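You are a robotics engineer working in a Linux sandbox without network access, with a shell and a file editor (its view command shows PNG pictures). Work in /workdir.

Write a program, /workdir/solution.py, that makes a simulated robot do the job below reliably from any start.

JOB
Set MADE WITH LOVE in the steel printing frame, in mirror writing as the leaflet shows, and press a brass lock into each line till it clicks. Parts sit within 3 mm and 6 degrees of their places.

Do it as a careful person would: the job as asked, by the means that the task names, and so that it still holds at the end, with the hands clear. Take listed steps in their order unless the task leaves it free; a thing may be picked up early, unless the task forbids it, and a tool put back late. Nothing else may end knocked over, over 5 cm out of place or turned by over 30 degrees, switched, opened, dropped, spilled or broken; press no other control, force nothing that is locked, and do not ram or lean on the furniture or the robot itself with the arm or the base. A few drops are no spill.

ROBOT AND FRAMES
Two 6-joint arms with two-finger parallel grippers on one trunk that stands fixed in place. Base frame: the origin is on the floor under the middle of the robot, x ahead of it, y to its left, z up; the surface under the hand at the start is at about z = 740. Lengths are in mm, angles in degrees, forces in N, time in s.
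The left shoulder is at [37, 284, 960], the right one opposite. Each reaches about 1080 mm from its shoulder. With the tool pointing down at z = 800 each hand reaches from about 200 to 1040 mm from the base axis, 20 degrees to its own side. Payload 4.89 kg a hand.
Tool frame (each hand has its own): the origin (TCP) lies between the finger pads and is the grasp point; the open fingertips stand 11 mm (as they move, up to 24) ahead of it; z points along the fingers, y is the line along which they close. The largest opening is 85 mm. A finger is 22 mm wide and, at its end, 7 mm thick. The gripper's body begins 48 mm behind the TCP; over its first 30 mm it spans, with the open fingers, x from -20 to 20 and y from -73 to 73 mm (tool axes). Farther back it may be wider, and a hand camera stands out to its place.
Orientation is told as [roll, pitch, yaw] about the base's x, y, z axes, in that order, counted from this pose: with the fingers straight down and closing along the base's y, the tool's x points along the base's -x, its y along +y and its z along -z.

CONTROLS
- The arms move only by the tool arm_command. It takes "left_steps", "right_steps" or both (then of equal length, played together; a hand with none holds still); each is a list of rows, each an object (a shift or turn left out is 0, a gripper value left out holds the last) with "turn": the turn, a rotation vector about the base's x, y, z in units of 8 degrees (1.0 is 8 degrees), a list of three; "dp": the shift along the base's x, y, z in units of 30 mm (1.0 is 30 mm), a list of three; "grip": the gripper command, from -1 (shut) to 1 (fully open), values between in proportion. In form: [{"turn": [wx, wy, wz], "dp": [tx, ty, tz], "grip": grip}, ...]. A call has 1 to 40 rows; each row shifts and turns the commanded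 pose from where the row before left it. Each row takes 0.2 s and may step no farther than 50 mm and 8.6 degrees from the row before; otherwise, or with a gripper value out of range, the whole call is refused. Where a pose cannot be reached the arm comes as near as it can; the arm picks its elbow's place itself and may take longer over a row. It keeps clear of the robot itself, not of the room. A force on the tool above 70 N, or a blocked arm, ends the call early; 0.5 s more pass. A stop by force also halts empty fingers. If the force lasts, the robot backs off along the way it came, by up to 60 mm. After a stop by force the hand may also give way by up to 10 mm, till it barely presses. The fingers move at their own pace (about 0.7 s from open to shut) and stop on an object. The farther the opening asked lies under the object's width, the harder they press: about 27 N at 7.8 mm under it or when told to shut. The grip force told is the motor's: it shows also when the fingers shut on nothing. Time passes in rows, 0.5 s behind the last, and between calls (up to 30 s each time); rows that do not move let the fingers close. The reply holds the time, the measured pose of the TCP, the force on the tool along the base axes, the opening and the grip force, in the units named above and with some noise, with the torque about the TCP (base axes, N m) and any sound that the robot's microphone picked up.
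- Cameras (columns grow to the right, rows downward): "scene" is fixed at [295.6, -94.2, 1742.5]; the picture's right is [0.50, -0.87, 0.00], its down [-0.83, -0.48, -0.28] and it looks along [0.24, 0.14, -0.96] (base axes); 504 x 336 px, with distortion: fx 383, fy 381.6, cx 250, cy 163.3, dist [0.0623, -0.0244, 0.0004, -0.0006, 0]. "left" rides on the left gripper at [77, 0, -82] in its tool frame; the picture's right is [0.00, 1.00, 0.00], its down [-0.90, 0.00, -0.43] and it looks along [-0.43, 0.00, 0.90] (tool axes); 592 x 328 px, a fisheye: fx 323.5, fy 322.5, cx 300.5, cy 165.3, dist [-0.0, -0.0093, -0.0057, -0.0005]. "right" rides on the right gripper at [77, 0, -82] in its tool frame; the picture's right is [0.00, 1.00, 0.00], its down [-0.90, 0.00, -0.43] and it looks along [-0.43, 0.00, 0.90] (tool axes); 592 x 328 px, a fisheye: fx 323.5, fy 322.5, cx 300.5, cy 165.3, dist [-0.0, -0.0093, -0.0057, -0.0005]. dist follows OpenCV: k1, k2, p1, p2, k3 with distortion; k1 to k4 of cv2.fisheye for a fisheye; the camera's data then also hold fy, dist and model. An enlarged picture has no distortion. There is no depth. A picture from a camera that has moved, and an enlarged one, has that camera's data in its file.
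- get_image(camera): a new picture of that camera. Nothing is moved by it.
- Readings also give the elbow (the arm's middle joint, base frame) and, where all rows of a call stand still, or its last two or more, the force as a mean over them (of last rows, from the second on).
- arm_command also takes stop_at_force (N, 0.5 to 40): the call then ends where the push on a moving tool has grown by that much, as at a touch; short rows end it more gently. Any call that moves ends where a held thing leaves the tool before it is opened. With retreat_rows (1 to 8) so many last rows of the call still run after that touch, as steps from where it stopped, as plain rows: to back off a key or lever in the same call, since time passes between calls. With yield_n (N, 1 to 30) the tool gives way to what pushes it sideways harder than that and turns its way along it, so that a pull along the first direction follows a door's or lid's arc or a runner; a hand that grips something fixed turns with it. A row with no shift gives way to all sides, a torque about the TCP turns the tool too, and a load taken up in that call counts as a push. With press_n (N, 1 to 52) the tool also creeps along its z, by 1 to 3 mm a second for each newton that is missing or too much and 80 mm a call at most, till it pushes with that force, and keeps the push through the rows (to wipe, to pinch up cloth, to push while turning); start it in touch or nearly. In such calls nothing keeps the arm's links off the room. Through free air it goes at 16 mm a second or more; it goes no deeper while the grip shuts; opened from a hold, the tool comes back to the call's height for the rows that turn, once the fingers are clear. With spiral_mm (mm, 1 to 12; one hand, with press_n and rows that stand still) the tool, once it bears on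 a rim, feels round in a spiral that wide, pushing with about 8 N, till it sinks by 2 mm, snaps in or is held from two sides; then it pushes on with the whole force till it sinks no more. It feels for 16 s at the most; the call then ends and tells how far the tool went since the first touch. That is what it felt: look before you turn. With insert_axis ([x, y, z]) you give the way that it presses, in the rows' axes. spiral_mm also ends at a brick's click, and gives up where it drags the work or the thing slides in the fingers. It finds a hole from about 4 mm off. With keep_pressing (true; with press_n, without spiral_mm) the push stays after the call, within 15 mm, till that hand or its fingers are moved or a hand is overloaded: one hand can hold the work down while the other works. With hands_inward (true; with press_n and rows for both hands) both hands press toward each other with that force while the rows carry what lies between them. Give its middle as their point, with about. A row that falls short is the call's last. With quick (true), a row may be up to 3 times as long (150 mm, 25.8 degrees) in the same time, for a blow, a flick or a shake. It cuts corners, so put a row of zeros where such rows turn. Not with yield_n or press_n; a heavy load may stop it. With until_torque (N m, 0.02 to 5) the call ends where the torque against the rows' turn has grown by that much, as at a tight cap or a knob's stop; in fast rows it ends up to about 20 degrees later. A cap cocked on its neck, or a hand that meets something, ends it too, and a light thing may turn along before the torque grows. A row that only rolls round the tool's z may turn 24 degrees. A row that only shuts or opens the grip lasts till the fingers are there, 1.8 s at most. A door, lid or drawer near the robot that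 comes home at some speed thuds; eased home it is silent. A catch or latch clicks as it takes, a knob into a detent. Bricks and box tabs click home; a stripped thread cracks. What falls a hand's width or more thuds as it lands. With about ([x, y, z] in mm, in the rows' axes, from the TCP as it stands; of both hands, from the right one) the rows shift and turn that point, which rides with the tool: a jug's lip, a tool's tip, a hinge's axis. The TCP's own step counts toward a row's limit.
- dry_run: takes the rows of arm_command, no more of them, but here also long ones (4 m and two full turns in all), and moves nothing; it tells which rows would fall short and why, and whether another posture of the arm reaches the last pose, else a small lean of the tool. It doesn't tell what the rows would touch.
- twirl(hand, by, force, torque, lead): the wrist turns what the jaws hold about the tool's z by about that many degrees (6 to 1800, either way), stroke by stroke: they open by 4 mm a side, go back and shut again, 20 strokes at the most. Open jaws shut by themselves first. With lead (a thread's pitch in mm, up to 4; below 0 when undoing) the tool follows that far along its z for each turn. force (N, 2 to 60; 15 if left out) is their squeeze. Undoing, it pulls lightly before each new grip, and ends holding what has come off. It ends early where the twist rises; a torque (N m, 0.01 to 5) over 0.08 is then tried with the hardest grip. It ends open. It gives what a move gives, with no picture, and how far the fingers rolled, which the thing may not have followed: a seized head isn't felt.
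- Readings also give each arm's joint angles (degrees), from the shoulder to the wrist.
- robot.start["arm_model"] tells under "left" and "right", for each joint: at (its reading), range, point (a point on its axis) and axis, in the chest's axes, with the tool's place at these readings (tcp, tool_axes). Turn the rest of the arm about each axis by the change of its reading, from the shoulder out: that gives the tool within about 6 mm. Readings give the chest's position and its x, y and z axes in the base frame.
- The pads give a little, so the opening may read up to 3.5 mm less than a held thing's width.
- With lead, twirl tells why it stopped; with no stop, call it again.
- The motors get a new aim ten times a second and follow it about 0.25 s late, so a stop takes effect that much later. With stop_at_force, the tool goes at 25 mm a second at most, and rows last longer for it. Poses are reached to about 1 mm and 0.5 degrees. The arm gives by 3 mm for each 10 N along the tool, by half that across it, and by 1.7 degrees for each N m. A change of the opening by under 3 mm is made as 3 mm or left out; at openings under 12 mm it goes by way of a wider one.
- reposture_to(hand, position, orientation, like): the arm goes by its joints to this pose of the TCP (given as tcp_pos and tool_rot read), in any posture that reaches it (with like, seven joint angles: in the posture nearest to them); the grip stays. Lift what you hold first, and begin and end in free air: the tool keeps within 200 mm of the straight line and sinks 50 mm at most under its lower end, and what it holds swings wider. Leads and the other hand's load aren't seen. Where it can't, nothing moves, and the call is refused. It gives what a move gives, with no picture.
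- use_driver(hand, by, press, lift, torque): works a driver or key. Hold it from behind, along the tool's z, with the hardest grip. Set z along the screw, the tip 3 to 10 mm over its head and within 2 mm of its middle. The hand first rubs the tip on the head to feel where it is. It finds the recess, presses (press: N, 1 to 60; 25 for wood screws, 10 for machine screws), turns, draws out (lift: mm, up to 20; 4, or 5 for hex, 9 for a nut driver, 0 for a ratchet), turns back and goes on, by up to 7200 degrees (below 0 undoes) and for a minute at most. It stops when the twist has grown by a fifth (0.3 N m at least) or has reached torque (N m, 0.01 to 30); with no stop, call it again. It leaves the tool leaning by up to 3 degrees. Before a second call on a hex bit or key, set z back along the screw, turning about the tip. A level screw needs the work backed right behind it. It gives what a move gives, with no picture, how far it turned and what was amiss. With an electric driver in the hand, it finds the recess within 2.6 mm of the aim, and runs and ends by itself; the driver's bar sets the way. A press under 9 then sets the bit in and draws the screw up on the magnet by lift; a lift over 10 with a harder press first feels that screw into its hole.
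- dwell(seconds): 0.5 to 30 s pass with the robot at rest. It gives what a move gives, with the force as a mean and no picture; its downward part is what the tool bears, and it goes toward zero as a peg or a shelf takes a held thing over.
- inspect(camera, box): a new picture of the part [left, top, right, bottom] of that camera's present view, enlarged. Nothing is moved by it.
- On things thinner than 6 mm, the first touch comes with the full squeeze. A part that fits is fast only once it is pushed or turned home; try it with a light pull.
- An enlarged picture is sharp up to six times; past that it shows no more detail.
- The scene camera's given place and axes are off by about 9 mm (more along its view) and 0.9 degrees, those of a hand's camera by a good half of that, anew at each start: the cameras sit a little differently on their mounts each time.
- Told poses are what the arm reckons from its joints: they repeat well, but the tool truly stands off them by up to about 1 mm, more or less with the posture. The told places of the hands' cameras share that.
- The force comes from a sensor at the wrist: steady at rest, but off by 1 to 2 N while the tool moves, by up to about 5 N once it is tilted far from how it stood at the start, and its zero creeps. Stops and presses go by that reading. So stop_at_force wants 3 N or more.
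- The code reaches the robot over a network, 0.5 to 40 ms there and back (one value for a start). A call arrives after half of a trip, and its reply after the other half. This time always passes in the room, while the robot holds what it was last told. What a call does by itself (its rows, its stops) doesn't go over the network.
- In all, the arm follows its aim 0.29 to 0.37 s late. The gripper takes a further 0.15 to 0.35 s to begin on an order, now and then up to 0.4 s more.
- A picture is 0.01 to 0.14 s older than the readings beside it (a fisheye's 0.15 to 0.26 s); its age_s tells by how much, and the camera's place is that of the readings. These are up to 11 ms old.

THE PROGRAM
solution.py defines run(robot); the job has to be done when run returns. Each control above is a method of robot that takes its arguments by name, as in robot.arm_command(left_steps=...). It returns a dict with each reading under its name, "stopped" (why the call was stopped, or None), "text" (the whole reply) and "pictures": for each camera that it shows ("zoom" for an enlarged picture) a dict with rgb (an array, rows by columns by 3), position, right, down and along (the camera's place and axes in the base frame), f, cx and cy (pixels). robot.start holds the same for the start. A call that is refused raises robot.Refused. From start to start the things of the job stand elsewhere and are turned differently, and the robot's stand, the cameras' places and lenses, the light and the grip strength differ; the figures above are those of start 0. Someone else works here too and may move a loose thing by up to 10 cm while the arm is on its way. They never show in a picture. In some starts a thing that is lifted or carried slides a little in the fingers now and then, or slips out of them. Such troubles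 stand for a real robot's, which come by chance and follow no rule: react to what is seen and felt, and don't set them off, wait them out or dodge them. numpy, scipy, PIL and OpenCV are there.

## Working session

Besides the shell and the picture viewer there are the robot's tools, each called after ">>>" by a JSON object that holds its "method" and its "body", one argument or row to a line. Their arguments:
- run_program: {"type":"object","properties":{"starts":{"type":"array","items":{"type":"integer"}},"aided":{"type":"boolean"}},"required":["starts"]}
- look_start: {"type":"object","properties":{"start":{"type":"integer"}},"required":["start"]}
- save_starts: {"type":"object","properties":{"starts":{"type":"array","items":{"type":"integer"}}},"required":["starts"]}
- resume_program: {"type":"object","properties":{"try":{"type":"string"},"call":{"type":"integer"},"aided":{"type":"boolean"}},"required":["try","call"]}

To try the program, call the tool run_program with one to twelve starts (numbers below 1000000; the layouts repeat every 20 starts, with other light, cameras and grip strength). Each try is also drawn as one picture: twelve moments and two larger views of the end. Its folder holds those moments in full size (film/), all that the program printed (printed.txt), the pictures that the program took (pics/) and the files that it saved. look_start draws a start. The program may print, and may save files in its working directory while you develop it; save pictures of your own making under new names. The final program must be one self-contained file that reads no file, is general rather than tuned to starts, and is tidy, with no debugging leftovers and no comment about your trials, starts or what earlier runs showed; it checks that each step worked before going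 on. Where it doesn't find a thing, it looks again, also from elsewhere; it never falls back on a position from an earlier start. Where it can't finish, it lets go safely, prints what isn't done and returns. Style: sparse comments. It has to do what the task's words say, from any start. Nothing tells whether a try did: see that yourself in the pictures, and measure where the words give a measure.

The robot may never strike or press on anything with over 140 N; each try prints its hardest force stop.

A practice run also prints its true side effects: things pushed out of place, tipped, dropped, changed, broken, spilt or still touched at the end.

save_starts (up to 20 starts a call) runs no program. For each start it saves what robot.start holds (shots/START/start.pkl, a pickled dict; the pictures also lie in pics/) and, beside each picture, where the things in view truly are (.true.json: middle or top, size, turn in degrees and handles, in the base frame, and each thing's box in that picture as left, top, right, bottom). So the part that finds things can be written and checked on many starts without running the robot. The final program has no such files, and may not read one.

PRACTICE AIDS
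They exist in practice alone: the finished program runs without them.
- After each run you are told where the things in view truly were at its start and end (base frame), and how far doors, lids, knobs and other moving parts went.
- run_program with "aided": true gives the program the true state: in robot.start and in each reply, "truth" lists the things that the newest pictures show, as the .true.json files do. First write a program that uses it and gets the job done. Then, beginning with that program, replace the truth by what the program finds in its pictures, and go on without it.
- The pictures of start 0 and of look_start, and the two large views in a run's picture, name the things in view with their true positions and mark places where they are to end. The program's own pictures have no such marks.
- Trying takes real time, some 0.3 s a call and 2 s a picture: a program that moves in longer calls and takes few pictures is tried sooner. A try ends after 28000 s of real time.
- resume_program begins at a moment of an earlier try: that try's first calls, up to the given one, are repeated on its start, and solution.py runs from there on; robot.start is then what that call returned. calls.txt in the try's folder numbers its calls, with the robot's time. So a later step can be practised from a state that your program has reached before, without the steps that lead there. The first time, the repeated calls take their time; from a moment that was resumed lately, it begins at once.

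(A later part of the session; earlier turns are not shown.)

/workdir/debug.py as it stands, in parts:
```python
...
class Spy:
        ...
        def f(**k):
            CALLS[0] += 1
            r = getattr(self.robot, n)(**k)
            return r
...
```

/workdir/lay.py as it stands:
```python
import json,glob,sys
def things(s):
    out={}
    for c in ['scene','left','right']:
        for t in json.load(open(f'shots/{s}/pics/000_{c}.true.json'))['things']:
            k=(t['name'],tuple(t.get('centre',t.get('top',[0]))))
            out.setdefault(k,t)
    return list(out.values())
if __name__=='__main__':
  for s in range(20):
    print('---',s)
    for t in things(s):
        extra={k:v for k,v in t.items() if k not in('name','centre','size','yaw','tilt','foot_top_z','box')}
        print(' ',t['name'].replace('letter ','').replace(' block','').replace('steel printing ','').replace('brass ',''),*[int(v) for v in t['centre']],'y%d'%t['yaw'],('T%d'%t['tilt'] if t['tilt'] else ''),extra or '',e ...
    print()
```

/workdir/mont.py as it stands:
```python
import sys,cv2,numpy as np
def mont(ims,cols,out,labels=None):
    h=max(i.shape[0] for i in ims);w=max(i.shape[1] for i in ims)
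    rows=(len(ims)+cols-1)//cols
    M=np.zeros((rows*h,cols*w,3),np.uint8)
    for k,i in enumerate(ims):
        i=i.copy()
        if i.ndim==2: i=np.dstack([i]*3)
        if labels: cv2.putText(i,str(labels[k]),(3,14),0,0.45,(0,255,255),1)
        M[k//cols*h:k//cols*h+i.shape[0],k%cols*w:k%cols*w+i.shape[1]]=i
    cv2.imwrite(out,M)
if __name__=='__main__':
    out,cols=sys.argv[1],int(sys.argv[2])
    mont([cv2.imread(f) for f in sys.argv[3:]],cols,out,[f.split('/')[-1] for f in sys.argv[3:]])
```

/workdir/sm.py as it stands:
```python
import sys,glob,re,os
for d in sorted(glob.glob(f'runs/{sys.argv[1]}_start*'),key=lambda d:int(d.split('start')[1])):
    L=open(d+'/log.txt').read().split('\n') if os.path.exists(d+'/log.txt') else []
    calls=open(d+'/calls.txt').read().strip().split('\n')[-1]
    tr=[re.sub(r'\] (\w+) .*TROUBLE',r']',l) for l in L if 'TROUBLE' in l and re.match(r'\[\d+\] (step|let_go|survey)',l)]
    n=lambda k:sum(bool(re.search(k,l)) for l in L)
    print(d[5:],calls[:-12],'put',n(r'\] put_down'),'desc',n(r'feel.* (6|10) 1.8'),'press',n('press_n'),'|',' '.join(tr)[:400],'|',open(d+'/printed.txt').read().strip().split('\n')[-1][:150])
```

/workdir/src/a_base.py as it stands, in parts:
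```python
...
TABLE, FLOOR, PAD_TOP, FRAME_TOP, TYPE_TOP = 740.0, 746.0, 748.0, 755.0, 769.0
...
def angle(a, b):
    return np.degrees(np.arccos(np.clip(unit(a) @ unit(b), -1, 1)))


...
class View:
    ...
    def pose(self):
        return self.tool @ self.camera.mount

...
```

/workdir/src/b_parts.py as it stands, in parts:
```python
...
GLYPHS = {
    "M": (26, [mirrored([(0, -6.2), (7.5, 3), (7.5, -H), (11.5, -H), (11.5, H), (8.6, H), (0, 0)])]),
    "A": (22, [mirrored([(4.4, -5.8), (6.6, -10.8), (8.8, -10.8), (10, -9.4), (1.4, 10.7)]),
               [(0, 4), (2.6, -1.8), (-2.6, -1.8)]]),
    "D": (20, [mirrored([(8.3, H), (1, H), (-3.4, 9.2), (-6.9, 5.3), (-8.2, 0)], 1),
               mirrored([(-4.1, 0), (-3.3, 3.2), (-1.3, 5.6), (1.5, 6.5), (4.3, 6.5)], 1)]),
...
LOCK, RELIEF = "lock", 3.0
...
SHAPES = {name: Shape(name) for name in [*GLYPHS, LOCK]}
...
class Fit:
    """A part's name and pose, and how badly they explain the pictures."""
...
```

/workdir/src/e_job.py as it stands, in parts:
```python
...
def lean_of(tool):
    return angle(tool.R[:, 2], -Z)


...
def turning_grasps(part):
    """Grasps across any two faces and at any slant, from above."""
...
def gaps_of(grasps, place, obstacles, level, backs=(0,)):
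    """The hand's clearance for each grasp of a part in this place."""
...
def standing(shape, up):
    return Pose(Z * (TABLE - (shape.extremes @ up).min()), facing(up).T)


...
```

```bash
cd /workdir; python sm.py 011; grep -nE "DROP|examine|plan_|put_down|pick|TROUBLE|TRUE" runs/011_start72/log.txt | tail -n 75 | cut -c1-260
```

```text
011_start71 730 1087.8 put 2 desc 15 press 3 | [184] injected [266] injected [351] injected [530] injected [619] injected | MADE WITH LOVE is set and locked.
011_start72 581 1002.3 put 15 desc 5 press 0 | [180] injected [280] injected [343] the I has slipped out of the fingers | Not done: the lock of MADE, the I of WITH, the T of WITH, the H of WITH, the lock of WITH, the L of LOVE, the O of LOVE, the V of LOVE, the E of LOVE,
011_start73 1137 1693.3 put 7 desc 18 press 6 | [105] the M has slipped out of the fingers [226] the W has slipped out of the fingers [312] injected [377] injected [502] the O has slipped out of the fingers [621] injected [698] the lock has slipped out of the fingers [777] the lock has slipped out of the fingers [888] injected | MADE WITH LOVE is set and locked.
011_start74 510 853.1 put 15 desc 5 press 0 | [238] injected | Not done: the lock of MADE, the I of WITH, the T of WITH, the H of WITH, the lock of WITH, the L of LOVE, the O of LOVE, the V of LOVE, the E of LOVE,
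011_start82 823 1212.4 put 2 desc 16 press 4 | [177] the W is not where it was seen [240] injected [304] injected [381] injected [441] the H has slipped out of the fingers [600] injected [693] injected | MADE WITH LOVE is set and locked.
011_start89 870 1335.0 put 6 desc 16 press 3 | [202] injected [308] injected [471] injected [539] injected [673] the lock has slipped out of the fingers [760] injected | MADE WITH LOVE is set and locked.
271:[398] plan_setting  right <I [475.8  59.5 746.3] y-177.8 T91 c59 s0.80 n2> <I [-39.   0.   1.] y0.0 T0 cinf s0.00 n0> -> None  
272:[398] plan_setting  left <I [475.8  59.5 746.3] y-177.8 T91 c59 s0.80 n2> <I [-39.   0.   1.] y0.0 T0 cinf s0.00 n0> -> None  
273:[398] plan_turning  right <I [475.8  59.5 746.3] y-177.8 T91 c59 s0.80 n2> -> G([-21.8   0.    0. ] z[1. 0. 0.] w24.0 o39.0 c66) ([476.   60.  767.8] y-160.0 L0.0)  
280:[406] pick  right <I [475.6  59.6 746.1] y-106.5 T90 c65 s0.77 n3> G([-21.8   0.    0. ] z[1. 0. 0.] w24.0 o39.0 c66) -> None  
284:[415] examine  [476.1  60.2 746.2] [0.9 0.3 0. ] -> <I [476.2  60.1 746.1] y-133.3 T91 c50 s0.87 n2>  
285:[415] put_down  right ([476.   60.  767.8] y-160.0 L0.0) -> None  
287:[415] plan_setting  right <I [476.2  60.1 746.1] y-133.3 T91 c50 s0.87 n2> <I [-39.   0.   1.] y0.0 T0 cinf s0.00 n0> -> None  
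288:[415] plan_setting  left <I [476.2  60.1 746.1] y-133.3 T91 c50 s0.87 n2> <I [-39.   0.   1.] y0.0 T0 cinf s0.00 n0> -> None  
289:[415] plan_turning  right <I [476.2  60.1 746.1] y-133.3 T91 c50 s0.87 n2> -> G([-21.8   0.    0. ] z[1. 0. 0.] w24.0 o39.0 c67) ([476.   60.  767.8] y-160.0 L0.0)  
296:[423] pick  right <I [476.   60.2 746. ] y-97.7 T91 c52 s0.84 n3> G([-21.8   0.    0. ] z[1. 0. 0.] w24.0 o39.0 c67) -> None  
300:[432] examine  [476.7  60.  745.9] [0.9 0.3 0. ] -> <I [476.7  59.8 746. ] y24.5 T91 c55 s0.83 n2>  
301:[432] put_down  right ([476.   60.  767.8] y-160.0 L0.0) -> None  
303:[432] plan_setting  right <I [476.7  59.8 746. ] y24.5 T91 c55 s0.83 n2> <I [-39.   0.   1.] y0.0 T0 cinf s0.00 n0> -> None  
304:[432] plan_setting  left <I [476.7  59.8 746. ] y24.5 T91 c55 s0.83 n2> <I [-39.   0.   1.] y0.0 T0 cinf s0.00 n0> -> None  
305:[432] plan_turning  right <I [476.7  59.8 746. ] y24.5 T91 c55 s0.83 n2> -> G([21.8  0.   0. ] z[-1.  0. -0.] w24.0 o39.0 c67) ([476.   60.  767.8] y180.0 L0.0)  
312:[440] pick  right <I [476.8  59.8 746.1] y11.5 T92 c67 s0.83 n3> G([21.8  0.   0. ] z[-1.  0. -0.] w24.0 o39.0 c67) -> None  
316:[449] examine  [476.3  60.2 746.5] [-1.  0. -0.] -> <I [476.5  60.4 746.3] y-6.0 T93 c66 s0.91 n2>  
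317:[449] put_down  right ([476.   60.  767.8] y180.0 L0.0) -> None  
319:[449] plan_setting  right <I [476.5  60.4 746.3] y-6.0 T93 c66 s0.91 n2> <I [-39.   0.   1.] y0.0 T0 cinf s0.00 n0> -> None  
320:[449] plan_setting  left <I [476.5  60.4 746.3] y-6.0 T93 c66 s0.91 n2> <I [-39.   0.   1.] y0.0 T0 cinf s0.00 n0> -> None  
321:[449] plan_turning  right <I [476.5  60.4 746.3] y-6.0 T93 c66 s0.91 n2> -> G([-21.8   0.    0. ] z[1. 0. 0.] w24.0 o39.0 c67) ([476.   60.  767.8] y-160.0 L0.0)  
328:[457] pick  right <I [476.7  60.1 746.1] y-27.2 T93 c79 s0.79 n3> G([-21.8   0.    0. ] z[1. 0. 0.] w24.0 o39.0 c67) -> None  
332:[466] examine  [475.4  59.9 746.3] [ 0.9  0.3 -0. ] -> <I [475.9  60.1 746.5] y-173.3 T91 c64 s0.77 n2>  
333:[466] put_down  right ([476.   60.  767.8] y-160.0 L0.0) -> None  
335:[466] plan_setting  right <I [475.9  60.1 746.5] y-173.3 T91 c64 s0.77 n2> <I [-39.   0.   1.] y0.0 T0 cinf s0.00 n0> -> None  
336:[466] plan_setting  left <I [475.9  60.1 746.5] y-173.3 T91 c64 s0.77 n2> <I [-39.   0.   1.] y0.0 T0 cinf s0.00 n0> -> None  
337:[466] plan_turning  right <I [475.9  60.1 746.5] y-173.3 T91 c64 s0.77 n2> -> G([-21.8   0.    0. ] z[1. 0. 0.] w24.0 o39.0 c66) ([476.   60.  767.8] y-160.0 L0.0)  
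344:[474] pick  right <I [475.6  60.4 746.3] y-107.3 T91 c75 s0.71 n3> G([-21.8   0.    0. ] z[1. 0. 0.] w24.0 o39.0 c66) -> None  
348:[483] examine  [475.8  59.6 746.5] [ 0.9  0.3 -0. ] -> <I [476.1  59.5 746. ] y-160.0 T91 c57 s0.81 n2>  
349:[483] put_down  right ([476.   60.  767.8] y-160.0 L0.0) -> None  
351:[483] plan_setting  right <I [476.1  59.5 746. ] y-160.0 T91 c57 s0.81 n2> <I [-39.   0.   1.] y0.0 T0 cinf s0.00 n0> -> None  
352:[483] plan_setting  left <I [476.1  59.5 746. ] y-160.0 T91 c57 s0.81 n2> <I [-39.   0.   1.] y0.0 T0 cinf s0.00 n0> -> None  
353:[483] plan_turning  right <I [476.1  59.5 746. ] y-160.0 T91 c57 s0.81 n2> -> G([-21.8   0.    0. ] z[1. 0. 0.] w24.0 o39.0 c67) ([476.   60.  767.8] y-160.0 L0.0)  
360:[491] pick  right <I [475.9  59.7 745.9] y-119.8 T91 c70 s0.73 n3> G([-21.8   0.    0. ] z[1. 0. 0.] w24.0 o39.0 c67) -> None  
364:[500] examine  [475.5  60.3 746.2] [0.9 0.3 0. ] -> <I [475.7  60.2 746. ] y-162.4 T91 c53 s0.84 n2>  
365:[500] put_down  right ([476.   60.  767.8] y-160.0 L0.0) -> None  
367:[500] plan_setting  right <I [475.7  60.2 746. ] y-162.4 T91 c53 s0.84 n2> <I [-39.   0.   1.] y0.0 T0 cinf s0.00 n0> -> None  
368:[500] plan_setting  left <I [475.7  60.2 746. ] y-162.4 T91 c53 s0.84 n2> <I [-39.   0.   1.] y0.0 T0 cinf s0.00 n0> -> None  
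369:[500] plan_turning  right <I [475.7  60.2 746. ] y-162.4 T91 c53 s0.84 n2> -> G([-21.8   0.    0. ] z[1. 0. 0.] w24.0 o39.0 c67) ([476.   60.  767.8] y-160.0 L0.0)  
376:[508] pick  right <I [475.5  60.3 745.9] y-114.7 T91 c54 s0.82 n3> G([-21.8   0.    0. ] z[1. 0. 0.] w24.0 o39.0 c67) -> None  
380:[517] examine  [476.3  60.1 745.9] [0.9 0.3 0. ] -> <I [476.4  60.  745.9] y43.1 T91 c48 s0.88 n2>  
381:[517] put_down  right ([476.   60.  767.8] y-160.0 L0.0) -> None  
383:[517] plan_setting  right <I [476.4  60.  745.9] y43.1 T91 c48 s0.88 n2> <I [-39.   0.   1.] y0.0 T0 cinf s0.00 n0> -> None  
384:[517] plan_setting  left <I [476.4  60.  745.9] y43.1 T91 c48 s0.88 n2> <I [-39.   0.   1.] y0.0 T0 cinf s0.00 n0> -> None  
385:[517] plan_turning  right <I [476.4  60.  745.9] y43.1 T91 c48 s0.88 n2> -> G([21.8  0.  -0. ] z[-1.  0.  0.] w24.0 o39.0 c68) ([476.   60.  767.8] y-160.0 L0.0)  
392:[525] pick  right <I [476.2  60.1 745.8] y62.3 T91 c58 s0.80 n3> G([21.8  0.  -0. ] z[-1.  0.  0.] w24.0 o39.0 c68) -> None  
396:[534] examine  [476.5  59.5 745.8] [ 0.9  0.3 -0. ] -> <I [476.4  59.5 746.2] y-160.6 T91 c54 s0.84 n2>  
397:[534] put_down  right ([476.   60.  767.8] y-160.0 L0.0) -> None  
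399:[534] plan_setting  right <I [476.4  59.5 746.2] y-160.6 T91 c54 s0.84 n2> <I [-39.   0.   1.] y0.0 T0 cinf s0.00 n0> -> None  
400:[534] plan_setting  left <I [476.4  59.5 746.2] y-160.6 T91 c54 s0.84 n2> <I [-39.   0.   1.] y0.0 T0 cinf s0.00 n0> -> None  
401:[534] plan_turning  right <I [476.4  59.5 746.2] y-160.6 T91 c54 s0.84 n2> -> G([-21.8   0.    0. ] z[1. 0. 0.] w24.0 o39.0 c66) ([476.   60.  767.8] y-160.0 L0.0)  
408:[542] pick  right <I [476.4  59.5 746.1] y-121.3 T91 c46 s0.87 n3> G([-21.8   0.    0. ] z[1. 0. 0.] w24.0 o39.0 c66) -> None  
412:[551] examine  [476.5  60.4 746.5] [ 0.9  0.3 -0. ] -> <I [476.1  60.4 746. ] y26.4 T91 c54 s0.84 n2>  
413:[551] put_down  right ([476.   60.  767.8] y-160.0 L0.0) -> None  
415:[551] plan_setting  right <I [476.1  60.4 746. ] y26.4 T91 c54 s0.84 n2> <I [-39.   0.   1.] y0.0 T0 cinf s0.00 n0> -> None  
416:[551] plan_setting  left <I [476.1  60.4 746. ] y26.4 T91 c54 s0.84 n2> <I [-39.   0.   1.] y0.0 T0 cinf s0.00 n0> -> None  
417:[551] plan_turning  right <I [476.1  60.4 746. ] y26.4 T91 c54 s0.84 n2> -> G([21.8  0.   0. ] z[-1.  0. -0.] w24.0 o39.0 c67) ([476.   60.  767.8] y180.0 L0.0)  
424:[559] pick  right <I [476.3  60.3 746.1] y16.6 T92 c67 s0.83 n3> G([21.8  0.   0. ] z[-1.  0. -0.] w24.0 o39.0 c67) -> None  
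428:[568] examine  [475.5  60.8 746.5] [-1.  0.  0.] -> <I [475.9  61.2 745.9] y-1.9 T93 c60 s0.87 n2>  
429:[568] put_down  right ([476.   60.  767.8] y180.0 L0.0) -> None  
444:[580] TRUE letter m block [-16.5  41.7   3. ] 0 0
445:[580] TRUE letter a block [-40.5  41.5   3. ] 0 0
446:[580] TRUE letter d block [-61.5  42.3   3. ] 0 0
447:[580] TRUE letter e block [-80.6  40.9   3. ] 0 0
448:[580] TRUE letter w block [-19.   -0.3   3. ] 0 0
449:[580] TRUE letter i block [ -16.2 -179.5   -9. ] 88 90
450:[580] TRUE letter t block [-432.9   67.2    5. ] -166 0
451:[580] TRUE letter h block [-257.    60.1    5. ] 82 0
452:[580] TRUE letter l block [ 132.6 -185.7   -7. ] -77 90
453:[580] TRUE letter o block [-352.9  -21.6    5. ] -11 0
454:[580] TRUE letter v block [ 47.8 -64.6   5. ] 169 0
455:[580] TRUE letter e block [151.7 -40.2   5. ] -69 0
456:[580] TRUE brass lock [-199.5  -69.     2. ] 95 0
457:[580] TRUE brass lock [ 266.9 -122.3    2. ] 143 0
458:[580] TRUE brass lock [ 201.8 -152.1    2. ] -142 0
```

```bash
cd /workdir && grep -nE "DROP|examine|plan_|put_down|pick|TROUBLE|TRUE" runs/011_start74/log.txt | tail -n 90 | cut -c1-260 | head -n 40
```

```text
187:[283] pick  left <I [675.  175.  745.8] y4.7 T93 c79 s0.85 n3> G([-21.8   0.    0. ] z[ 1. -0.  0.] w23.0 o38.0 c113) -> None  
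191:[292] examine  [552.3 222.7 754. ] [-0.5  0.9  0. ] -> <I [553.7 221.2 754.1] y-54.7 T93 c61 s0.91 n2>  
192:[292] put_down  left ([552.  222.  767.8] y-150.0 L0.0) -> None  
194:[292] plan_setting  left <I [553.7 221.2 754.1] y-54.7 T93 c61 s0.91 n2> <I [-39.   0.   1.] y0.0 T0 cinf s0.00 n0> -> None  
195:[292] plan_setting  right <I [553.7 221.2 754.1] y-54.7 T93 c61 s0.91 n2> <I [-39.   0.   1.] y0.0 T0 cinf s0.00 n0> -> None  
196:[292] plan_turning  left <I [553.7 221.2 754.1] y-54.7 T93 c61 s0.91 n2> -> G([-21.8   0.    0. ] z[1. 0. 0.] w24.0 o39.0 c50) ([552.  222.  767.8] y40.0 L0.0)  
203:[300] pick  left <I [553.7 221.3 754.2] y-51.5 T92 c83 s0.85 n3> G([-21.8   0.    0. ] z[1. 0. 0.] w24.0 o39.0 c50) -> None  
207:[309] examine  [552.4 222.4 754.2] [-0.8 -0.6 -0. ] -> <I [551.6 221.8 753.7] y-158.8 T92 c71 s0.86 n2>  
208:[309] put_down  left ([552.  222.  767.8] y40.0 L0.0) -> None  
210:[309] plan_setting  left <I [551.6 221.8 753.7] y-158.8 T92 c71 s0.86 n2> <I [-39.   0.   1.] y0.0 T0 cinf s0.00 n0> -> None  
211:[309] plan_setting  right <I [551.6 221.8 753.7] y-158.8 T92 c71 s0.86 n2> <I [-39.   0.   1.] y0.0 T0 cinf s0.00 n0> -> None  
212:[309] plan_turning  left <I [551.6 221.8 753.7] y-158.8 T92 c71 s0.86 n2> -> G([21.8  0.   0. ] z[-1.  0. -0.] w24.0 o39.0 c52) ([550.  222.  767.8] y-160.0 L0.0)  
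219:[317] pick  left <I [551.7 221.9 753.9] y-151.1 T92 c70 s0.86 n3> G([21.8  0.   0. ] z[-1.  0. -0.] w24.0 o39.0 c52) -> None  
223:[328] examine  [550.6 221.4 753.6] [-0.9 -0.3  0. ] -> <I [550.8 221.3 753.6] y-154.6 T93 c114 s0.85 n3>  
224:[328] put_down  left ([550.  222.  767.8] y-160.0 L0.0) -> None  
226:[328] plan_setting  left <I [550.8 221.3 753.6] y-154.6 T93 c114 s0.85 n3> <I [-39.   0.   1.] y0.0 T0 cinf s0.00 n0> -> None  
227:[328] plan_setting  right <I [550.8 221.3 753.6] y-154.6 T93 c114 s0.85 n3> <I [-39.   0.   1.] y0.0 T0 cinf s0.00 n0> -> None  
228:[328] plan_turning  left <I [550.8 221.3 753.6] y-154.6 T93 c114 s0.85 n3> -> G([21.8  0.  -0. ] z[-1.  0.  0.] w24.0 o39.0 c53) ([550.  222.  767.8] y40.0 L0.0)  
235:[336] pick  left <I [550.7 221.3 753.7] y-160.5 T92 c103 s0.84 n4> G([21.8  0.  -0. ] z[-1.  0.  0.] w24.0 o39.0 c53) -> None  
239:[345] examine  [550.  221.9 754. ] [-0.8 -0.6 -0. ] -> <I [550.  221.6 754.1] y-168.6 T92 c73 s0.80 n2>  
240:[345] put_down  left ([550.  222.  767.8] y40.0 L0.0) -> None  
242:[345] plan_setting  left <I [550.  221.6 754.1] y-168.6 T92 c73 s0.80 n2> <I [-39.   0.   1.] y0.0 T0 cinf s0.00 n0> -> None  
243:[345] plan_setting  right <I [550.  221.6 754.1] y-168.6 T92 c73 s0.80 n2> <I [-39.   0.   1.] y0.0 T0 cinf s0.00 n0> -> None  
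244:[345] plan_turning  left <I [550.  221.6 754.1] y-168.6 T92 c73 s0.80 n2> -> G([21.8  0.   0. ] z[-1.  0. -0.] w24.0 o39.0 c51) ([550.  222.  767.8] y-160.0 L0.0)  
251:[353] pick  left <I [550.1 221.5 754.1] y-147.1 T92 c79 s0.82 n3> G([21.8  0.   0. ] z[-1.  0. -0.] w24.0 o39.0 c51) -> None  
255:[362] examine  [550.7 222.  754. ] [-0.9 -0.3 -0. ] -> <I [550.6 221.8 754. ] y17.0 T93 c77 s0.90 n2>  
256:[362] put_down  left ([550.  222.  767.8] y-160.0 L0.0) -> None  
258:[362] plan_setting  left <I [550.6 221.8 754. ] y17.0 T93 c77 s0.90 n2> <I [-39.   0.   1.] y0.0 T0 cinf s0.00 n0> -> None  
259:[362] plan_setting  right <I [550.6 221.8 754. ] y17.0 T93 c77 s0.90 n2> <I [-39.   0.   1.] y0.0 T0 cinf s0.00 n0> -> None  
260:[362] plan_turning  left <I [550.6 221.8 754. ] y17.0 T93 c77 s0.90 n2> -> G([-21.8   0.    0. ] z[1. 0. 0.] w24.0 o39.0 c51) ([550.  222.  767.8] y-40.0 L0.0)  
267:[370] pick  left <I [550.5 221.8 754. ] y11.6 T92 c79 s0.84 n3> G([-21.8   0.    0. ] z[1. 0. 0.] w24.0 o39.0 c51) -> None  
271:[379] examine  [550.7 222.  754.3] [-0.8  0.6  0. ] -> <I [549.7 222.1 754.4] y-55.1 T92 c136 s0.90 n2>  
272:[379] put_down  left ([550.  222.  767.8] y-40.0 L0.0) -> None  
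274:[379] plan_setting  left <I [549.7 222.1 754.4] y-55.1 T92 c136 s0.90 n2> <I [-39.   0.   1.] y0.0 T0 cinf s0.00 n0> -> None  
275:[379] plan_setting  right <I [549.7 222.1 754.4] y-55.1 T92 c136 s0.90 n2> <I [-39.   0.   1.] y0.0 T0 cinf s0.00 n0> -> None  
276:[379] plan_turning  left <I [549.7 222.1 754.4] y-55.1 T92 c136 s0.90 n2> -> G([-21.8   0.    0. ] z[1. 0. 0.] w24.0 o39.0 c50) ([550.  222.  767.8] y-40.0 L0.0)  
283:[387] pick  left <I [549.8 222.1 754.3] y-51.3 T92 c142 s0.76 n3> G([-21.8   0.    0. ] z[1. 0. 0.] w24.0 o39.0 c50) -> None  
287:[396] examine  [550.  221.6 754.1] [-0.8  0.6 -0. ] -> <I [549.6 221.7 753.8] y-43.3 T93 c68 s0.89 n2>  
288:[396] put_down  left ([550.  222.  767.8] y-40.0 L0.0) -> None  
290:[396] plan_setting  left <I [549.6 221.7 753.8] y-43.3 T93 c68 s0.89 n2> <I [-39.   0.   1.] y0.0 T0 cinf s0.00 n0> -> None  
```

```bash
cd /workdir && cat t9.py dev.py; python lay.py | head -60 | cut -c1-220
```

```text
from dev import *
import time,os
class R: Refused=KeyError
rng=np.random.default_rng(int(sys.argv[1]))
def chain(j,p):
    slot=next(x for x in SLOTS if x.name==p.name); old=p.pose; out=[]
    for k in range(5):
        if any(j.plan_setting(h,p,slot) for h in j.hands_for(p.pose.p)): out.append('ok'); break
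        pl=next(filter(None,(j.plan_turning(h,p) for h in j.hands_for(p.pose.p))),None)
        if not pl: out.append('NONE'); break
        l=lean_of(p.pose@pl[0].pose); p.pose=pl[1]@pl[0].pose.inverse(); out.append('(%.0f/%.0f c%.0f T%.0f)'%(l,lean_of(pl[1]),pl[0].cost,p.tilt))
    p.pose=old; return ' '.join(out)
for s in map(int,sys.argv[2:]):
    V,cams,out,T=load(s); r=R(); r.start=pickle.load(open(f'shots/{s%20}/start.pkl','rb'))
    j=Job(r); O=[v for v in V if v.name=='over']; j.frame=out[0][1]; j.leaflet=find_leaflet(O)
    solid,j.uneven=top_maps(O,j.leaflet); solid*=1-footprints(j.frame(ARROWS),4)
    G={}
    for v in V:
        if v.name=='near' and v.truth: G.setdefault(tuple(v.point),[]).append(v)
    j.parts=[recognise([Patch(v,np.array(p)) for v in vs])[0] for p,vs in G.items()]
    for p in j.parts: p.face(Z)
    for p in j.parts:
        if p.tilt>5: t0=time.time(); print(s,'real',p.name,'T%.0f'%p.tilt,p.pose.p.round(),chain(j,p),'%.0fs'%(time.time()-t0))
    for k in range(8):
        p=j.parts[rng.integers(len(j.parts))]; old=p.pose
        up=[X,-X,Y,-Y,-Z][rng.integers(5)]
        p.pose=Pose([*old.p[:2],8],turn(Z*rng.uniform(0,360)))@standing(p.shape,up); t0=time.time()
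        print(s,p.name,up,p.pose.p.round(),chain(j,p),'%.0fs'%(time.time()-t0)); p.pose=old
import glob,pickle,sys,cv2,numpy as np
from mont import mont
np.set_printoptions(precision=2,suppress=True,linewidth=170)
for f in sorted(glob.glob('/workdir/src/[a-y]*.py')): exec(compile(open(f).read(),f,'exec'))
def load_old(path,s,calpath=None):
    L=pickle.load(open(path,'rb')); st=pickle.load(open(f'shots/{s}/start.pkl','rb'))
    cams={h:Camera(st,h) for h in HANDS}
    def mk(L):
        V=[]
        for p in L:
            if 'rgb' not in p: continue
            v=View(p,cams[p['hand']],Pose(p['tcp'],p['Rt']),p['width']); v.name=p['name']; v.hand=p['hand']; v.truth=p.get('truth'); V.append(v)
        return V
    V=mk(L); C=mk(pickle.load(open(calpath,'rb'))) if calpath else V
    fr={}
    for h in HANDS:
        o=[v for v in V if v.hand==h and v.name[:4]=='over'] or [View(st['pictures'][h],cams[h],tool_pose(st,h),85)]
        cams[h].balance(o)
        S=[(v,sight_frame(v)) for v in C if v.hand==h and v.name[:3]=='cal']
        fr[h],rms=calibrate(cams[h],[(v,*r) for v,r in S if r])
        print(s,h,sum(r is not None for v,r in S),len(S),fr[h].p,heading(fr[h].R[:,0]).round(2),rms.round(2),(cams[h].told.inverse()@cams[h].mount).p,[ (lambda r:r and r[0].p.round())(sight_frame(v)) for v in o])
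    return V,cams,fr
def overlay(patch,fit,k=1):
    im=cv2.resize(np.clip(patch.rgb*min(3,200/np.percentile(patch.rgb,97)),0,255).astype(np.uint8)[...,::-1],None,fx=k,fy=k,interpolation=cv2.INTER_CUBIC)
    im[cv2.resize(patch.valid,None,fx=k,fy=k)<.5]//=2
    if fit:
        P,_,o,st=patch.edges(fit.shape,fit.pose,1)
        for (u,v),s_ in zip((patch.project(P)+.5)*k-.5,st): cv2.circle(im,(int(round(u)),int(round(v))),0 if k<2 else 1,(0,255,0) if s_>.2 else (255,255,0),-1)
    return im
def maskim(p): return (np.dstack([p.brass,p.solid*.6,p.ink])*255).astype(np.uint8)
def tname(t): return LOCK if 'brass' in t['name'] else t['name'][7].upper()
def judge(f,t):
    c=f.pose(Z*(0 if f.name==LOCK else 1.5)); tilt=angle(f.pose.R[:,2],Z)
    dy=wrap(heading(f.pose.R[:,0])-t['yaw'])
    if len(f.shape.alike)>1: dy=wrap(2*dy)/2
    if f.name==LOCK: tilt=min(tilt,180-tilt)
    return c-t['centre'],tilt-t['tilt'],dy
def load(s,run='008'):
    L=pickle.load(open(f'runs/{run}_start{s}/log.pkl','rb')); st=pickle.load(open(f'shots/{s%20}/start.pkl','rb'))
    cams={h:Camera(st,h) for h in HANDS}; V=[]
    for p in L[:-1]:
        c=cams[p['hand']]
        if p['name']=='over':
            c.told=c.mount=Pose(p['tcp'],p['Rt']).inverse()@Pose(p['position'],picture_axes(p)) if not hasattr(c,'done') else c.told; c.done=1
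        v=View(p,c,Pose(p['tcp'],p['Rt']),p['width']); v.name=p['name']; v.hand=p['hand']; v.truth=p.get('truth'); v.point=p['point']; V.append(v)
    out=[]
    for h in HANDS:
        cams[h].balance([v for v in V if v.hand==h and v.name=='over'])
        S=[(v,sight_frame(v)) for v in V if v.hand==h and v.name=='cal']
        fr,rms=calibrate(cams[h],[(v,*r) for v,r in S if r]); out.append((sum(r is not None for v,r in S),fr,rms))
    return V,cams,out,L[-1]['all']
--- 0
  frame 541 57 747 y-102  ;  m 444 -88 758 y59 T29 ;  a 748 338 752 y81 T90 ;  d 612 438 760 y-25  ;  e 488 424 760 y83  ;  w 533 182 757 y-139 T18 ;  i 717 -121 760 y-174  ;  t 596 231 760 y-14  ;  h 501 327 760 y-1  ; 
--- 1
  frame 610 -69 747 y111  ;  m 599 -343 760 y-34  ;  a 597 170 760 y70  ;  d 549 247 760 y-151  ;  e 685 57 760 y118  ;  w 682 173 760 y154  ;  i 503 -222 760 y-107  ;  t 686 284 760 y-91  ;  h 769 168 760 y105  ;  l 556
--- 2
  frame 690 140 747 y0  ;  m 514 -173 760 y-59  ;  a 602 350 760 y-152  ;  d 764 392 760 y-16  ;  e 520 316 760 y176  ;  w 731 449 760 y84  ;  i 544 -2 760 y51  ;  t 624 253 760 y119  ;  h 703 340 760 y86  ;  l 624 -30 7
--- 3
  frame 561 81 747 y-109  ;  m 680 -190 760 y-42  ;  a 520 434 760 y-139  ;  d 768 287 760 y168  ;  e 667 289 760 y11  ;  w 785 399 758 y-48 T26 ;  i 736 -206 760 y-177  ;  t 722 274 760 y80  ;  h 611 223 760 y-163  ;  l
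--- 4
  frame 597 63 747 y-90  ;  m 639 -128 760 y17  ;  a 653 206 760 y-168  ;  d 556 245 760 y-67  ;  e 614 329 760 y-82  ;  w 506 373 760 y105  ;  i 533 -167 760 y178  ;  t 485 172 752 y162  ;  h 686 288 760 y-45  ;  l 669 
--- 5
  frame 613 22 747 y-56  ;  m 525 -196 760 y20  ;  a 676 331 760 y-67  ;  d 521 225 760 y-104  ;  e 717 287 760 y170  ;  w 566 251 760 y117  ;  i 686 -112 760 y133  ;  t 609 238 760 y-82  ;  h 438 188 757 y65 T28 ;  l 62
--- 6
  frame 594 -9 747 y-91  ;  m 623 -120 757 y121 T24 ;  a 652 275 760 y-41  ;  d 700 300 760 y-156  ;  e 616 143 760 y135  ;  w 503 302 760 y-94  ;  i 470 -294 760 y58  ;  t 658 102 760 y-109  ;  h 500 149 760 y89  ;  l 7
--- 7
  frame 510 65 747 y-18  ;  m 690 -84 760 y-8  ;  a 546 265 760 y-79  ;  d 590 299 760 y-110  ;  e 648 325 760 y119  ;  w 722 347 760 y-140  ;  i 458 -63 760 y-89  ;  t 556 203 760 y148  ;  h 752 264 755 y179 T64 ;  l 68
--- 8
  frame 607 126 747 y-87  ;  m 482 5 760 y-174  ;  a 508 220 752 y-82  ;  d 483 489 760 y-112  ;  e 564 227 756 y148 T20 ;  w 483 368 760 y-27  ;  i 592 -222 760 y55  ;  t 669 390 760 y-58  ;  h 736 414 758 y53 T29 ;  l 
--- 9
  frame 530 115 747 y-107  ;  m 632 -186 760 y159  ;  a 732 339 760 y94  ;  d 637 238 752 y-170 T90 ;  e 469 363 760 y-35  ;  w 704 390 760 y47  ;  i 609 -11 760 y122  ;  t 618 318 760 y160  ;  h 498 283 760 y70  ;  l 45
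--- 10
  frame 630 125 747 y-90  ;  m 786 -100 758 y-31 T28 ;  a 556 381 760 y-41  ;  d 650 383 760 y-65  ;  e 551 216 749 y-98 T90 ;  w 792 365 756 y-10 T23 ;  i 673 -26 760 y-59  ;  t 661 255 760 y-91  ;  h 557 440 760 y6  ; 
--- 11
  frame 532 124 747 y-59  ;  m 474 -152 760 y178  ;  a 653 311 760 y-42  ;  d 684 489 760 y59  ;  e 703 351 760 y124  ;  w 463 315 760 y99  ;  i 428 -56 752 y-92 T90 ;  t 485 476 760 y103  ;  h 640 469 760 y27  ;  l 670 
--- 12
  frame 652 106 747 y-88  ;  m 754 -64 760 y85  ;  a 569 306 760 y-115  ;  d 721 440 760 y108  ;  e 722 267 760 y179  ;  w 514 281 760 y60  ;  i 581 -153 760 y-134  ;  t 706 486 760 y106  ;  h 705 310 760 y-6  ;  l 473 -
--- 13
  frame 672 127 747 y-147  ;  m 636 -233 760 y-79  ;  a 660 340 760 y-77  ;  d 794 481 755 y-88 T26 ;  e 547 334 760 y-79  ;  w 606 324 760 y33  ;  i 788 -153 760 y-159  ;  t 513 372 760 y9  ;  h 724 391 760 y-75  ;  l 5
--- 14
  frame 637 79 747 y90  ;  m 563 -14 752 y163 T90 ;  a 437 279 755 y170 T28 ;  d 515 191 760 y35  ;  e 569 339 760 y-21  ;  w 626 197 760 y180  ;  i 484 -127 760 y107  ;  t 643 364 760 y150  ;  h 743 401 756 y-153 T33 ; 
--- 15
  frame 574 31 747 y-13  ;  m 556 -338 760 y-129  ;  a 736 210 757 y-131 T23 ;  d 751 315 750 y170 T90 ;  e 522 319 760 y-176  ;  w 706 138 756 y115 T18 ;  i 677 -181 760 y-10  ;  t 559 253 760 y169  ;  h 601 268 760 y-1
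--- 16
  frame 643 111 747 y-90  ;  m 674 -119 760 y-15  ;  a 750 314 760 y-40  ;  d 766 228 760 y175  ;  e 751 394 760 y-88  ;  w 545 302 760 y-28  ;  i 507 -152 760 y-93  ;  t 533 243 760 y-47  ;  h 686 471 760 y-11  ;  l 519
--- 17
  frame 511 60 747 y-2  ;  m 503 -276 760 y21  ;  a 647 177 756 y154 T31 ;  d 610 260 760 y-63  ;  e 680 245 760 y103  ;  w 724 270 760 y121  ;  i 453 -240 760 y-116  ;  t 598 437 760 y40  ;  h 602 320 760 y30  ;  l 712 
--- 18
  frame 640 99 747 y-88  ;  m 693 -43 760 y111  ;  a 653 465 760 y-79  ;  d 743 280 760 y149  ;  e 508 320 760 y-87  ;  w 540 373 760 y-167  ;  i 618 -87 760 y46  ;  t 762 359 760 y-83  ;  h 747 467 760 y40  ;  l 520 3 7
--- 19
  frame 616 -21 747 y-42  ;  m 494 -129 756 y-95 T27 ;  a 706 299 760 y152  ;  d 741 240 756 y-136 T22 ;  e 457 136 760 y51  ;  w 526 331 760 y-10  ;  i 614 -228 760 y130  ;  t 712 171 760 y-136  ;  h 623 283 760 y-132  
```

```bash
cd /workdir && cat > t13.py <<'E'
from dev import *
UPS={'X':X,'-X':-X,'Y':Y,'-Y':-Y,'Z':Z,'-Z':-Z}
for name in sys.argv[1:] or [*GLYPHS,LOCK]:
    for a in ('X','Y','-Y','-Z'):
        part=Fit(name,standing(SHAPES[name],UPS[a]))
        G=turning_grasps(part); g=gaps_of(G,part.pose,[],TABLE,(0,22)); gp=gaps_of(G,part.pose,[],PAD_TOP)
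        for x,gg,pp in zip(G,g,gp): x.cost+=8*max(0,3.5-gg)+3*max(0,1.5-pp)
        G=[x for x,gg in zip(G,g) if gg>1.2]; out=[]
        for b,up in UPS.items():
            if b==a or b=='-Z': continue
            F=[x for x in G if angle(x.pose.R[:,2],-up)<58]
            if not F: continue
            g2=gaps_of(F,standing(part.shape,up),[],TABLE)
            O=[(x.cost+(lean_of(part.pose@x.pose)**2+angle(x.pose.R[:,2],-up)**2)/60,x) for x,gg in zip(F,g2) if gg>2]
            if O:
                c,x=min(O,key=lambda o:o[0]); out.append('%s:%.0f(L%.0f w%.0f n%d)'%(b,c,lean_of(part.pose@x.pose),x.width,len(O)))
        print(name,a,'->',' '.join(out))
E
python t13.py; python lay.py | grep -oE "(^--- [0-9]+| [a-z]+ [0-9]+ -?[0-9]+ [0-9]+ y-?[0-9]+ T(9[0-9]|[4-8][0-9]|1[0-9][0-9]))" | tr '\n' ';' | sed 's/;---/\n/g'
```

```text
M X -> Y:155(L45 w23 n240) -Y:155(L45 w23 n240) Z:121(L40 w24 n180)
M Y -> X:158(L40 w23 n234) -X:158(L40 w23 n234) Z:124(L40 w26 n153)
M -Y -> X:158(L40 w23 n234) -X:158(L40 w23 n234) Z:124(L40 w26 n153)
M -Z -> X:120(L40 w24 n246) -X:120(L40 w24 n246) Y:122(L40 w26 n225) -Y:122(L40 w26 n225)
A X -> Y:164(L45 w23 n192) -Y:164(L45 w23 n192) Z:130(L40 w24 n120)
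A Y -> X:163(L35 w23 n183) -X:163(L35 w23 n183) Z:124(L40 w22 n153)
A -Y -> X:163(L35 w23 n183) -X:163(L35 w23 n183) Z:124(L40 w22 n153)
A -Z -> X:123(L40 w24 n177) -X:123(L40 w24 n177) Y:122(L40 w22 n225) -Y:122(L40 w22 n225)
D X -> Y:171(L40 w23 n162) -Y:171(L40 w23 n162) Z:136(L40 w24 n63)
D Y -> X:164(L40 w23 n153) -X:164(L40 w23 n153) Z:124(L40 w20 n153)
D -Y -> X:164(L40 w23 n153) -X:164(L40 w23 n153) Z:124(L40 w20 n153)
D -Z -> X:127(L40 w24 n111) -X:127(L40 w24 n111) Y:122(L40 w20 n225) -Y:122(L40 w20 n225)
E X -> Y:176(L35 w23 n132) -Y:176(L35 w23 n132) Z:147(L40 w24 n54)
E Y -> X:172(L50 w23 n114) -X:172(L50 w23 n114) Z:124(L40 w18 n153)
E -Y -> X:172(L50 w23 n114) -X:172(L50 w23 n114) Z:124(L40 w18 n153)
E -Z -> X:133(L50 w24 n93) -X:133(L50 w24 n93) Y:122(L40 w18 n225) -Y:122(L40 w18 n225)
W X -> Y:149(L35 w23 n276) -Y:149(L35 w23 n276) Z:111(L40 w24 n219)
W Y -> X:156(L40 w23 n267) -X:156(L40 w23 n267) Z:124(L40 w30 n153)
W -Y -> X:156(L40 w23 n267) -X:156(L40 w23 n267) Z:124(L40 w30 n153)
W -Z -> X:119(L40 w24 n285) -X:119(L40 w24 n285) Y:122(L40 w30 n225) -Y:122(L40 w30 n225)
I X -> Y:222(L55 w23 n18) -Y:222(L55 w23 n18)
I Y -> X:219(L35 w23 n12) -X:219(L35 w23 n12) Z:124(L40 w12 n153)
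I -Y -> X:219(L35 w23 n12) -X:219(L35 w23 n12) Z:124(L40 w12 n153)
I -Z -> X:185(L50 w24 n12) -X:185(L50 w24 n12) Y:122(L40 w12 n225) -Y:122(L40 w12 n225)
T X -> Y:171(L40 w23 n162) -Y:171(L40 w23 n162) Z:136(L40 w24 n63)
T Y -> X:164(L40 w23 n153) -X:164(L40 w23 n153) Z:124(L40 w20 n153)
T -Y -> X:164(L40 w23 n153) -X:164(L40 w23 n153) Z:124(L40 w20 n153)
T -Z -> X:127(L40 w24 n111) -X:127(L40 w24 n111) Y:122(L40 w20 n225) -Y:122(L40 w20 n225)
H X -> Y:159(L45 w23 n216) -Y:159(L45 w23 n216) Z:124(L40 w24 n153)
H Y -> X:159(L45 w23 n216) -X:159(L45 w23 n216) Z:124(L40 w24 n153)
H -Y -> X:159(L45 w23 n216) -X:159(L45 w23 n216) Z:124(L40 w24 n153)
H -Z -> X:122(L40 w24 n225) -X:122(L40 w24 n225) Y:122(L40 w24 n225) -Y:122(L40 w24 n225)
L X -> Y:183(L35 w23 n81) -Y:183(L35 w23 n81) Z:153(L40 w24 n45)
L Y -> X:175(L50 w23 n69) -X:175(L50 w23 n69) Z:124(L40 w17 n153)
L -Y -> X:175(L50 w23 n69) -X:175(L50 w23 n69) Z:124(L40 w17 n153)
L -Z -> X:134(L50 w24 n78) -X:134(L50 w24 n78) Y:122(L40 w17 n225) -Y:122(L40 w17 n225)
O X -> Y:155(L45 w23 n240) -Y:155(L45 w23 n240) Z:121(L40 w24 n180)
O Y -> X:158(L40 w23 n234) -X:158(L40 w23 n234) Z:124(L40 w26 n153)
O -Y -> X:158(L40 w23 n234) -X:158(L40 w23 n234) Z:124(L40 w26 n153)
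O -Z -> X:120(L40 w24 n246) -X:120(L40 w24 n246) Y:122(L40 w26 n225) -Y:122(L40 w26 n225)
V X -> Y:159(L45 w23 n216) -Y:159(L45 w23 n216) Z:124(L40 w24 n153)
V Y -> X:159(L45 w23 n216) -X:159(L45 w23 n216) Z:124(L40 w24 n153)
V -Y -> X:159(L45 w23 n216) -X:159(L45 w23 n216) Z:124(L40 w24 n153)
V -Z -> X:122(L40 w24 n225) -X:122(L40 w24 n225) Y:122(L40 w24 n225) -Y:122(L40 w24 n225)
F X -> Y:190(L50 w23 n72) -Y:190(L50 w23 n72) Z:161(L40 w24 n42)
F Y -> X:180(L55 w23 n60) -X:180(L55 w23 n60) Z:124(L40 w16 n153)
F -Y -> X:180(L55 w23 n60) -X:180(L55 w23 n60) Z:124(L40 w16 n153)
F -Z -> X:143(L55 w24 n66) -X:143(L55 w24 n66) Y:122(L40 w16 n225) -Y:122(L40 w16 n225)
N X -> Y:164(L45 w23 n192) -Y:164(L45 w23 n192) Z:130(L40 w24 n120)
N Y -> X:163(L35 w23 n183) -X:163(L35 w23 n183) Z:124(L40 w22 n153)
N -Y -> X:163(L35 w23 n183) -X:163(L35 w23 n183) Z:124(L40 w22 n153)
N -Z -> X:123(L40 w24 n177) -X:123(L40 w24 n177) Y:122(L40 w22 n225) -Y:122(L40 w22 n225)
lock X -> Y:150(L50 w19 n72) -Y:150(L50 w19 n72) Z:176(L35 w24 n30)
lock Y -> X:140(L55 w19 n60) -X:140(L55 w19 n60) Z:127(L45 w16 n132)
lock -Y -> X:140(L55 w19 n60) -X:140(L55 w19 n60) Z:127(L45 w16 n132)
lock -Z -> X:172(L40 w24 n27) -X:172(L40 w24 n27) Y:134(L35 w16 n144) -Y:134(L35 w16 n144)
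--- 0; a 748 338 752 y81 T90
 1; lock 802 -249 752 y95 T90
 2
 3; l 598 -19 748 y-151 T90; e 534 -17 752 y3 T90
 4; l 669 -21 748 y-8 T90; lock 431 304 752 y69 T90
 5; v 426 -133 752 y66 T90
 6; lock 426 172 748 y-155 T90
 7; h 752 264 755 y179 T64
 8
 9; d 637 238 752 y-170 T90
 10; e 551 216 749 y-98 T90; lock 482 391 748 y111 T90
 11; i 428 -56 752 y-92 T90
 12; l 473 -88 748 y-165 T90
 13
 14; m 563 -14 752 y163 T90
 15; d 751 315 750 y170 T90; o 424 244 753 y168 T90
 16; lock 484 382 752 y-103 T90
 17
 18
 19;
```

```bash
cd /workdir && for s in 82 89 71 73; do echo == $s; grep -E "DROP|put_down|step .*TROUBLE|secure|press_n" runs/011_start$s/log.txt | cut -c1-170; done
```

```text
== 82
[177] step  TROUBLE the W is not where it was seen
[240] DROP I [-100.4  -14.6   67.9] [(' i', [-100.0, -14.0, 11.0], 0)]
[240] step  TROUBLE injected
[304] DROP T [  3.5 -43.8  49.8] [(' t', [3.0, -43.0, 12.0], 0)]
[304] step  TROUBLE injected
[381] DROP H [-61.9  11.   67.3] [(' h', [-74.0, 19.0, 19.0], 39)]
[381] step  TROUBLE injected
[433] put_down  left ([575.6 177.  771.1] y170.0 L15.0) -> None  
[441] step  TROUBLE the H has slipped out of the fingers
[600] DROP lock [-40.1  21.2  53.4] [('lo', [-40.0, 22.0, 22.0], 8)]
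[600] step  TROUBLE injected
[671] play {'press_n': 22} | [646.6 181.7 779.1] F[-4.8, 1.8, 15.9] w24.0 g22.6   
[679] play {'press_n': 30} | [643.8 182.7 788.9] F[-8.1, 2.2, 30.0] w0.0 g12.9 snap  
[681] secure  <lock [-97.   41.8   0.5] y0.0 T0 cinf s0.00 n0> -> None  
[693] DROP lock [  9.5 -38.3  65.1] [('lo', [10.0, -39.0, 8.0], 0)]
[693] step  TROUBLE injected
[755] play {'press_n': 22} | [643.7 140.3 779.2] F[-7.6, -3.7, 19.7] w24.0 g22.9 snap  
[759] secure  <lock [-97.    0.    0.5] y0.0 T0 cinf s0.00 n0> -> None  
[777] put_down  right ([661.3 -30.7 770. ] y-170.0 L20.0) -> None  
[794] play {'press_n': 22} | [643.2  98.3 779.1] F[-7.5, -3.8, 20.6] w24.0 g22.8 snap  
[798] secure  <lock [-96.  -41.8   0.5] y0.0 T0 cinf s0.00 n0> -> None  
== 89
[150] put_down  left ([692.5 198.1 765.9] y110.0 L50.0) -> None  
[202] DROP W [-77.5  -9.2  71.8] [(' w', [-64.0, -2.0, 8.0], 31)]
[202] step  TROUBLE injected
[254] put_down  left ([409.1 144.4 769.3] y-170.0 L25.0) -> None  
[308] DROP T [-5.3 30.2 50.7] [(' t', [-4.0, 21.0, 21.0], 51)]
[308] step  TROUBLE injected
[377] put_down  right ([525.7 -27.8 767.9] y170.0 L35.0) -> None  
[471] DROP V [-25.3 -40.   67.1] [(' v', [-24.0, -41.0, 27.0], 0)]
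[471] step  TROUBLE injected
[539] DROP E [  8.2 -46.6  65.3] [(' e', [9.0, -47.0, 13.0], 0)]
[539] step  TROUBLE injected
[601] put_down  right ([420.   32.  771.8] y180.0 L0.0) -> None  
[659] play {'press_n': 22} | [584.3 149.2 780.4] F[-2.5, 4.5, 20.3] w24.0 g30.0 snap  
[663] secure  <lock [-97.   41.8   0.5] y0.0 T0 cinf s0.00 n0> -> None  
[673] step  TROUBLE the lock has slipped out of the fingers
[726] play {'press_n': 22} | [544.7 159.3 781.5] F[-4.1, -0.6, 20.8] w24.0 g29.7 snap  
[730] secure  <lock [-97.    0.    0.5] y0.0 T0 cinf s0.00 n0> -> None  
[748] put_down  right ([ 491.3 -195.3  770. ] y170.0 L20.0) -> None  
[760] DROP lock [-79.8 -22.5  53.1] [('lo', [-81.0, -24.0, 20.0], 49)]
[760] step  TROUBLE injected
[821] put_down  left ([415.  179.9 768.6] y170.0 L20.0) -> None  
[838] play {'press_n': 22} | [503.8 172.9 780.9] F[0.1, 11.5, 21.3] w24.0 g30.0 snap  
[842] secure  <lock [-96.  -41.8   0.5] y0.0 T0 cinf s0.00 n0> -> None  
== 71
[184] DROP W [-109.2   31.4   50. ] [(' w', [-110.0, 31.0, 13.0], 0)]
[184] step  TROUBLE injected
[254] put_down  right ([ 498.5 -103.5  765.9] y150.0 L50.0) -> None  
[266] DROP I [-88.8  20.8  60.1] [(' i', [-90.0, -23.0, 11.0], 90)]
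[266] step  TROUBLE injected
[319] put_down  left ([407.2 185.7 767.9] y-150.0 L35.0) -> None  
[351] DROP T [-76.   14.7  55.9] [(' t', [-76.0, 15.0, 11.0], 0)]
[351] step  TROUBLE injected
[530] DROP lock [-12.7   2.6  71.3] [('lo', [-13.0, 2.0, 23.0], 0)]
[530] step  TROUBLE injected
[603] play {'press_n': 22} | [543.6 186.3 780.7] F[-6.5, 0.1, 20.8] w24.0 g28.8 snap  
[607] secure  <lock [-97.   41.8   0.5] y0.0 T0 cinf s0.00 n0> -> None  
[619] DROP lock [-107.5  -23.3   71.8] [('lo', [-108.0, -23.0, 10.0], 0)]
[619] step  TROUBLE injected
[673] play {'press_n': 22} | [509.6 161.8 780.6] F[-5.0, 5.9, 19.6] w24.0 g28.6   
[681] secure  <lock [-97.    0.    0.5] y0.0 T0 cinf s0.00 n0> -> None  
[699] play {'press_n': 22} | [471.6 142.8 780.3] F[-6.8, 0.0, 20.7] w24.0 g28.7 snap  
[703] secure  <lock [-96.  -41.8   0.5] y0.0 T0 cinf s0.00 n0> -> None  
== 73
[105] step  TROUBLE the M has slipped out of the fingers
[226] step  TROUBLE the W has slipped out of the fingers
[312] DROP T [-86.6 -15.2  75. ] [(' t', [-87.0, -16.0, 13.0], 0)]
[312] step  TROUBLE injected
[377] DROP H [-85.6  15.7  65.1] [(' h', [-91.0, -23.0, 13.0], 180)]
[377] step  TROUBLE injected
[437] put_down  left ([682.3 297.3 767.4] y-60.0 L45.0) -> None  
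[453] put_down  left ([698.5 266.1 765.9] y110.0 L50.0) -> None  
[502] step  TROUBLE the O has slipped out of the fingers
[621] DROP lock [10.9  5.8 68.4] [('lo', [10.0, 3.0, 10.0], 0)]
[621] step  TROUBLE injected
[698] step  TROUBLE the lock has slipped out of the fingers
[777] step  TROUBLE the lock has slipped out of the fingers
[871] play {'press_n': 22} | [735.6 119.1 781.4] F[-1.5, -1.4, 20.2] w24.0 g23.1 snap  
[875] secure  <lock [-97.   41.8   0.5] y0.0 T0 cinf s0.00 n0> -> None  
[888] DROP lock [13.1 -5.2 60.9] [('lo', [36.0, -60.0, -2.0], 90)]
[888] step  TROUBLE injected
[955] put_down  right ([553.7  66.  774.7] y180.0 L25.0) -> None  
[972] play {'press_n': 22} | [712.6 154.  780.7] F[-1.7, -1.8, 19.4] w24.0 g23.2 snap  
[976] secure  <lock [-97.    0.    0.5] y0.0 T0 cinf s0.00 n0> -> None  
[995] put_down  left ([532.3 190.8 768.5] y170.0 L40.0) -> None  
[1023] play {'press_n': 22} | [687.3 186.5 778.7] F[-6.5, 0.5, 21.1] w24.0 g22.7   
[1031] play {'press_n': 30} | [687.5 185.9 788.7] F[-8.9, 1.2, 29.9] w0.0 g13.4   
[1032] play {'press_n': 45} | [687.7 186.  788.6] F[-13.0, 2.3, 45.1] w0.0 g13.2   
[1050] put_down  left ([692.8 284.  775.6] y180.0 L0.0) -> None  
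[1050] secure  <lock [-96.  -41.8   0.5] y0.0 T0 cinf s0.00 n0> -> None  
[1068] put_down  left ([679.8 301.6 766.2] y-60.0 L55.0) -> None  
[1086] put_down  left ([701.3 270.6 767. ] y130.0 L45.0) -> None  
[1103] play {'press_n': 22} | [688.9 187.4 780.6] F[0.6, 4.2, 20.8] w24.0 g23.3 snap  
[1107] secure  <lock [-96.  -41.8   0.5] y0.0 T0 cinf s0.00 n0> -> None  
```

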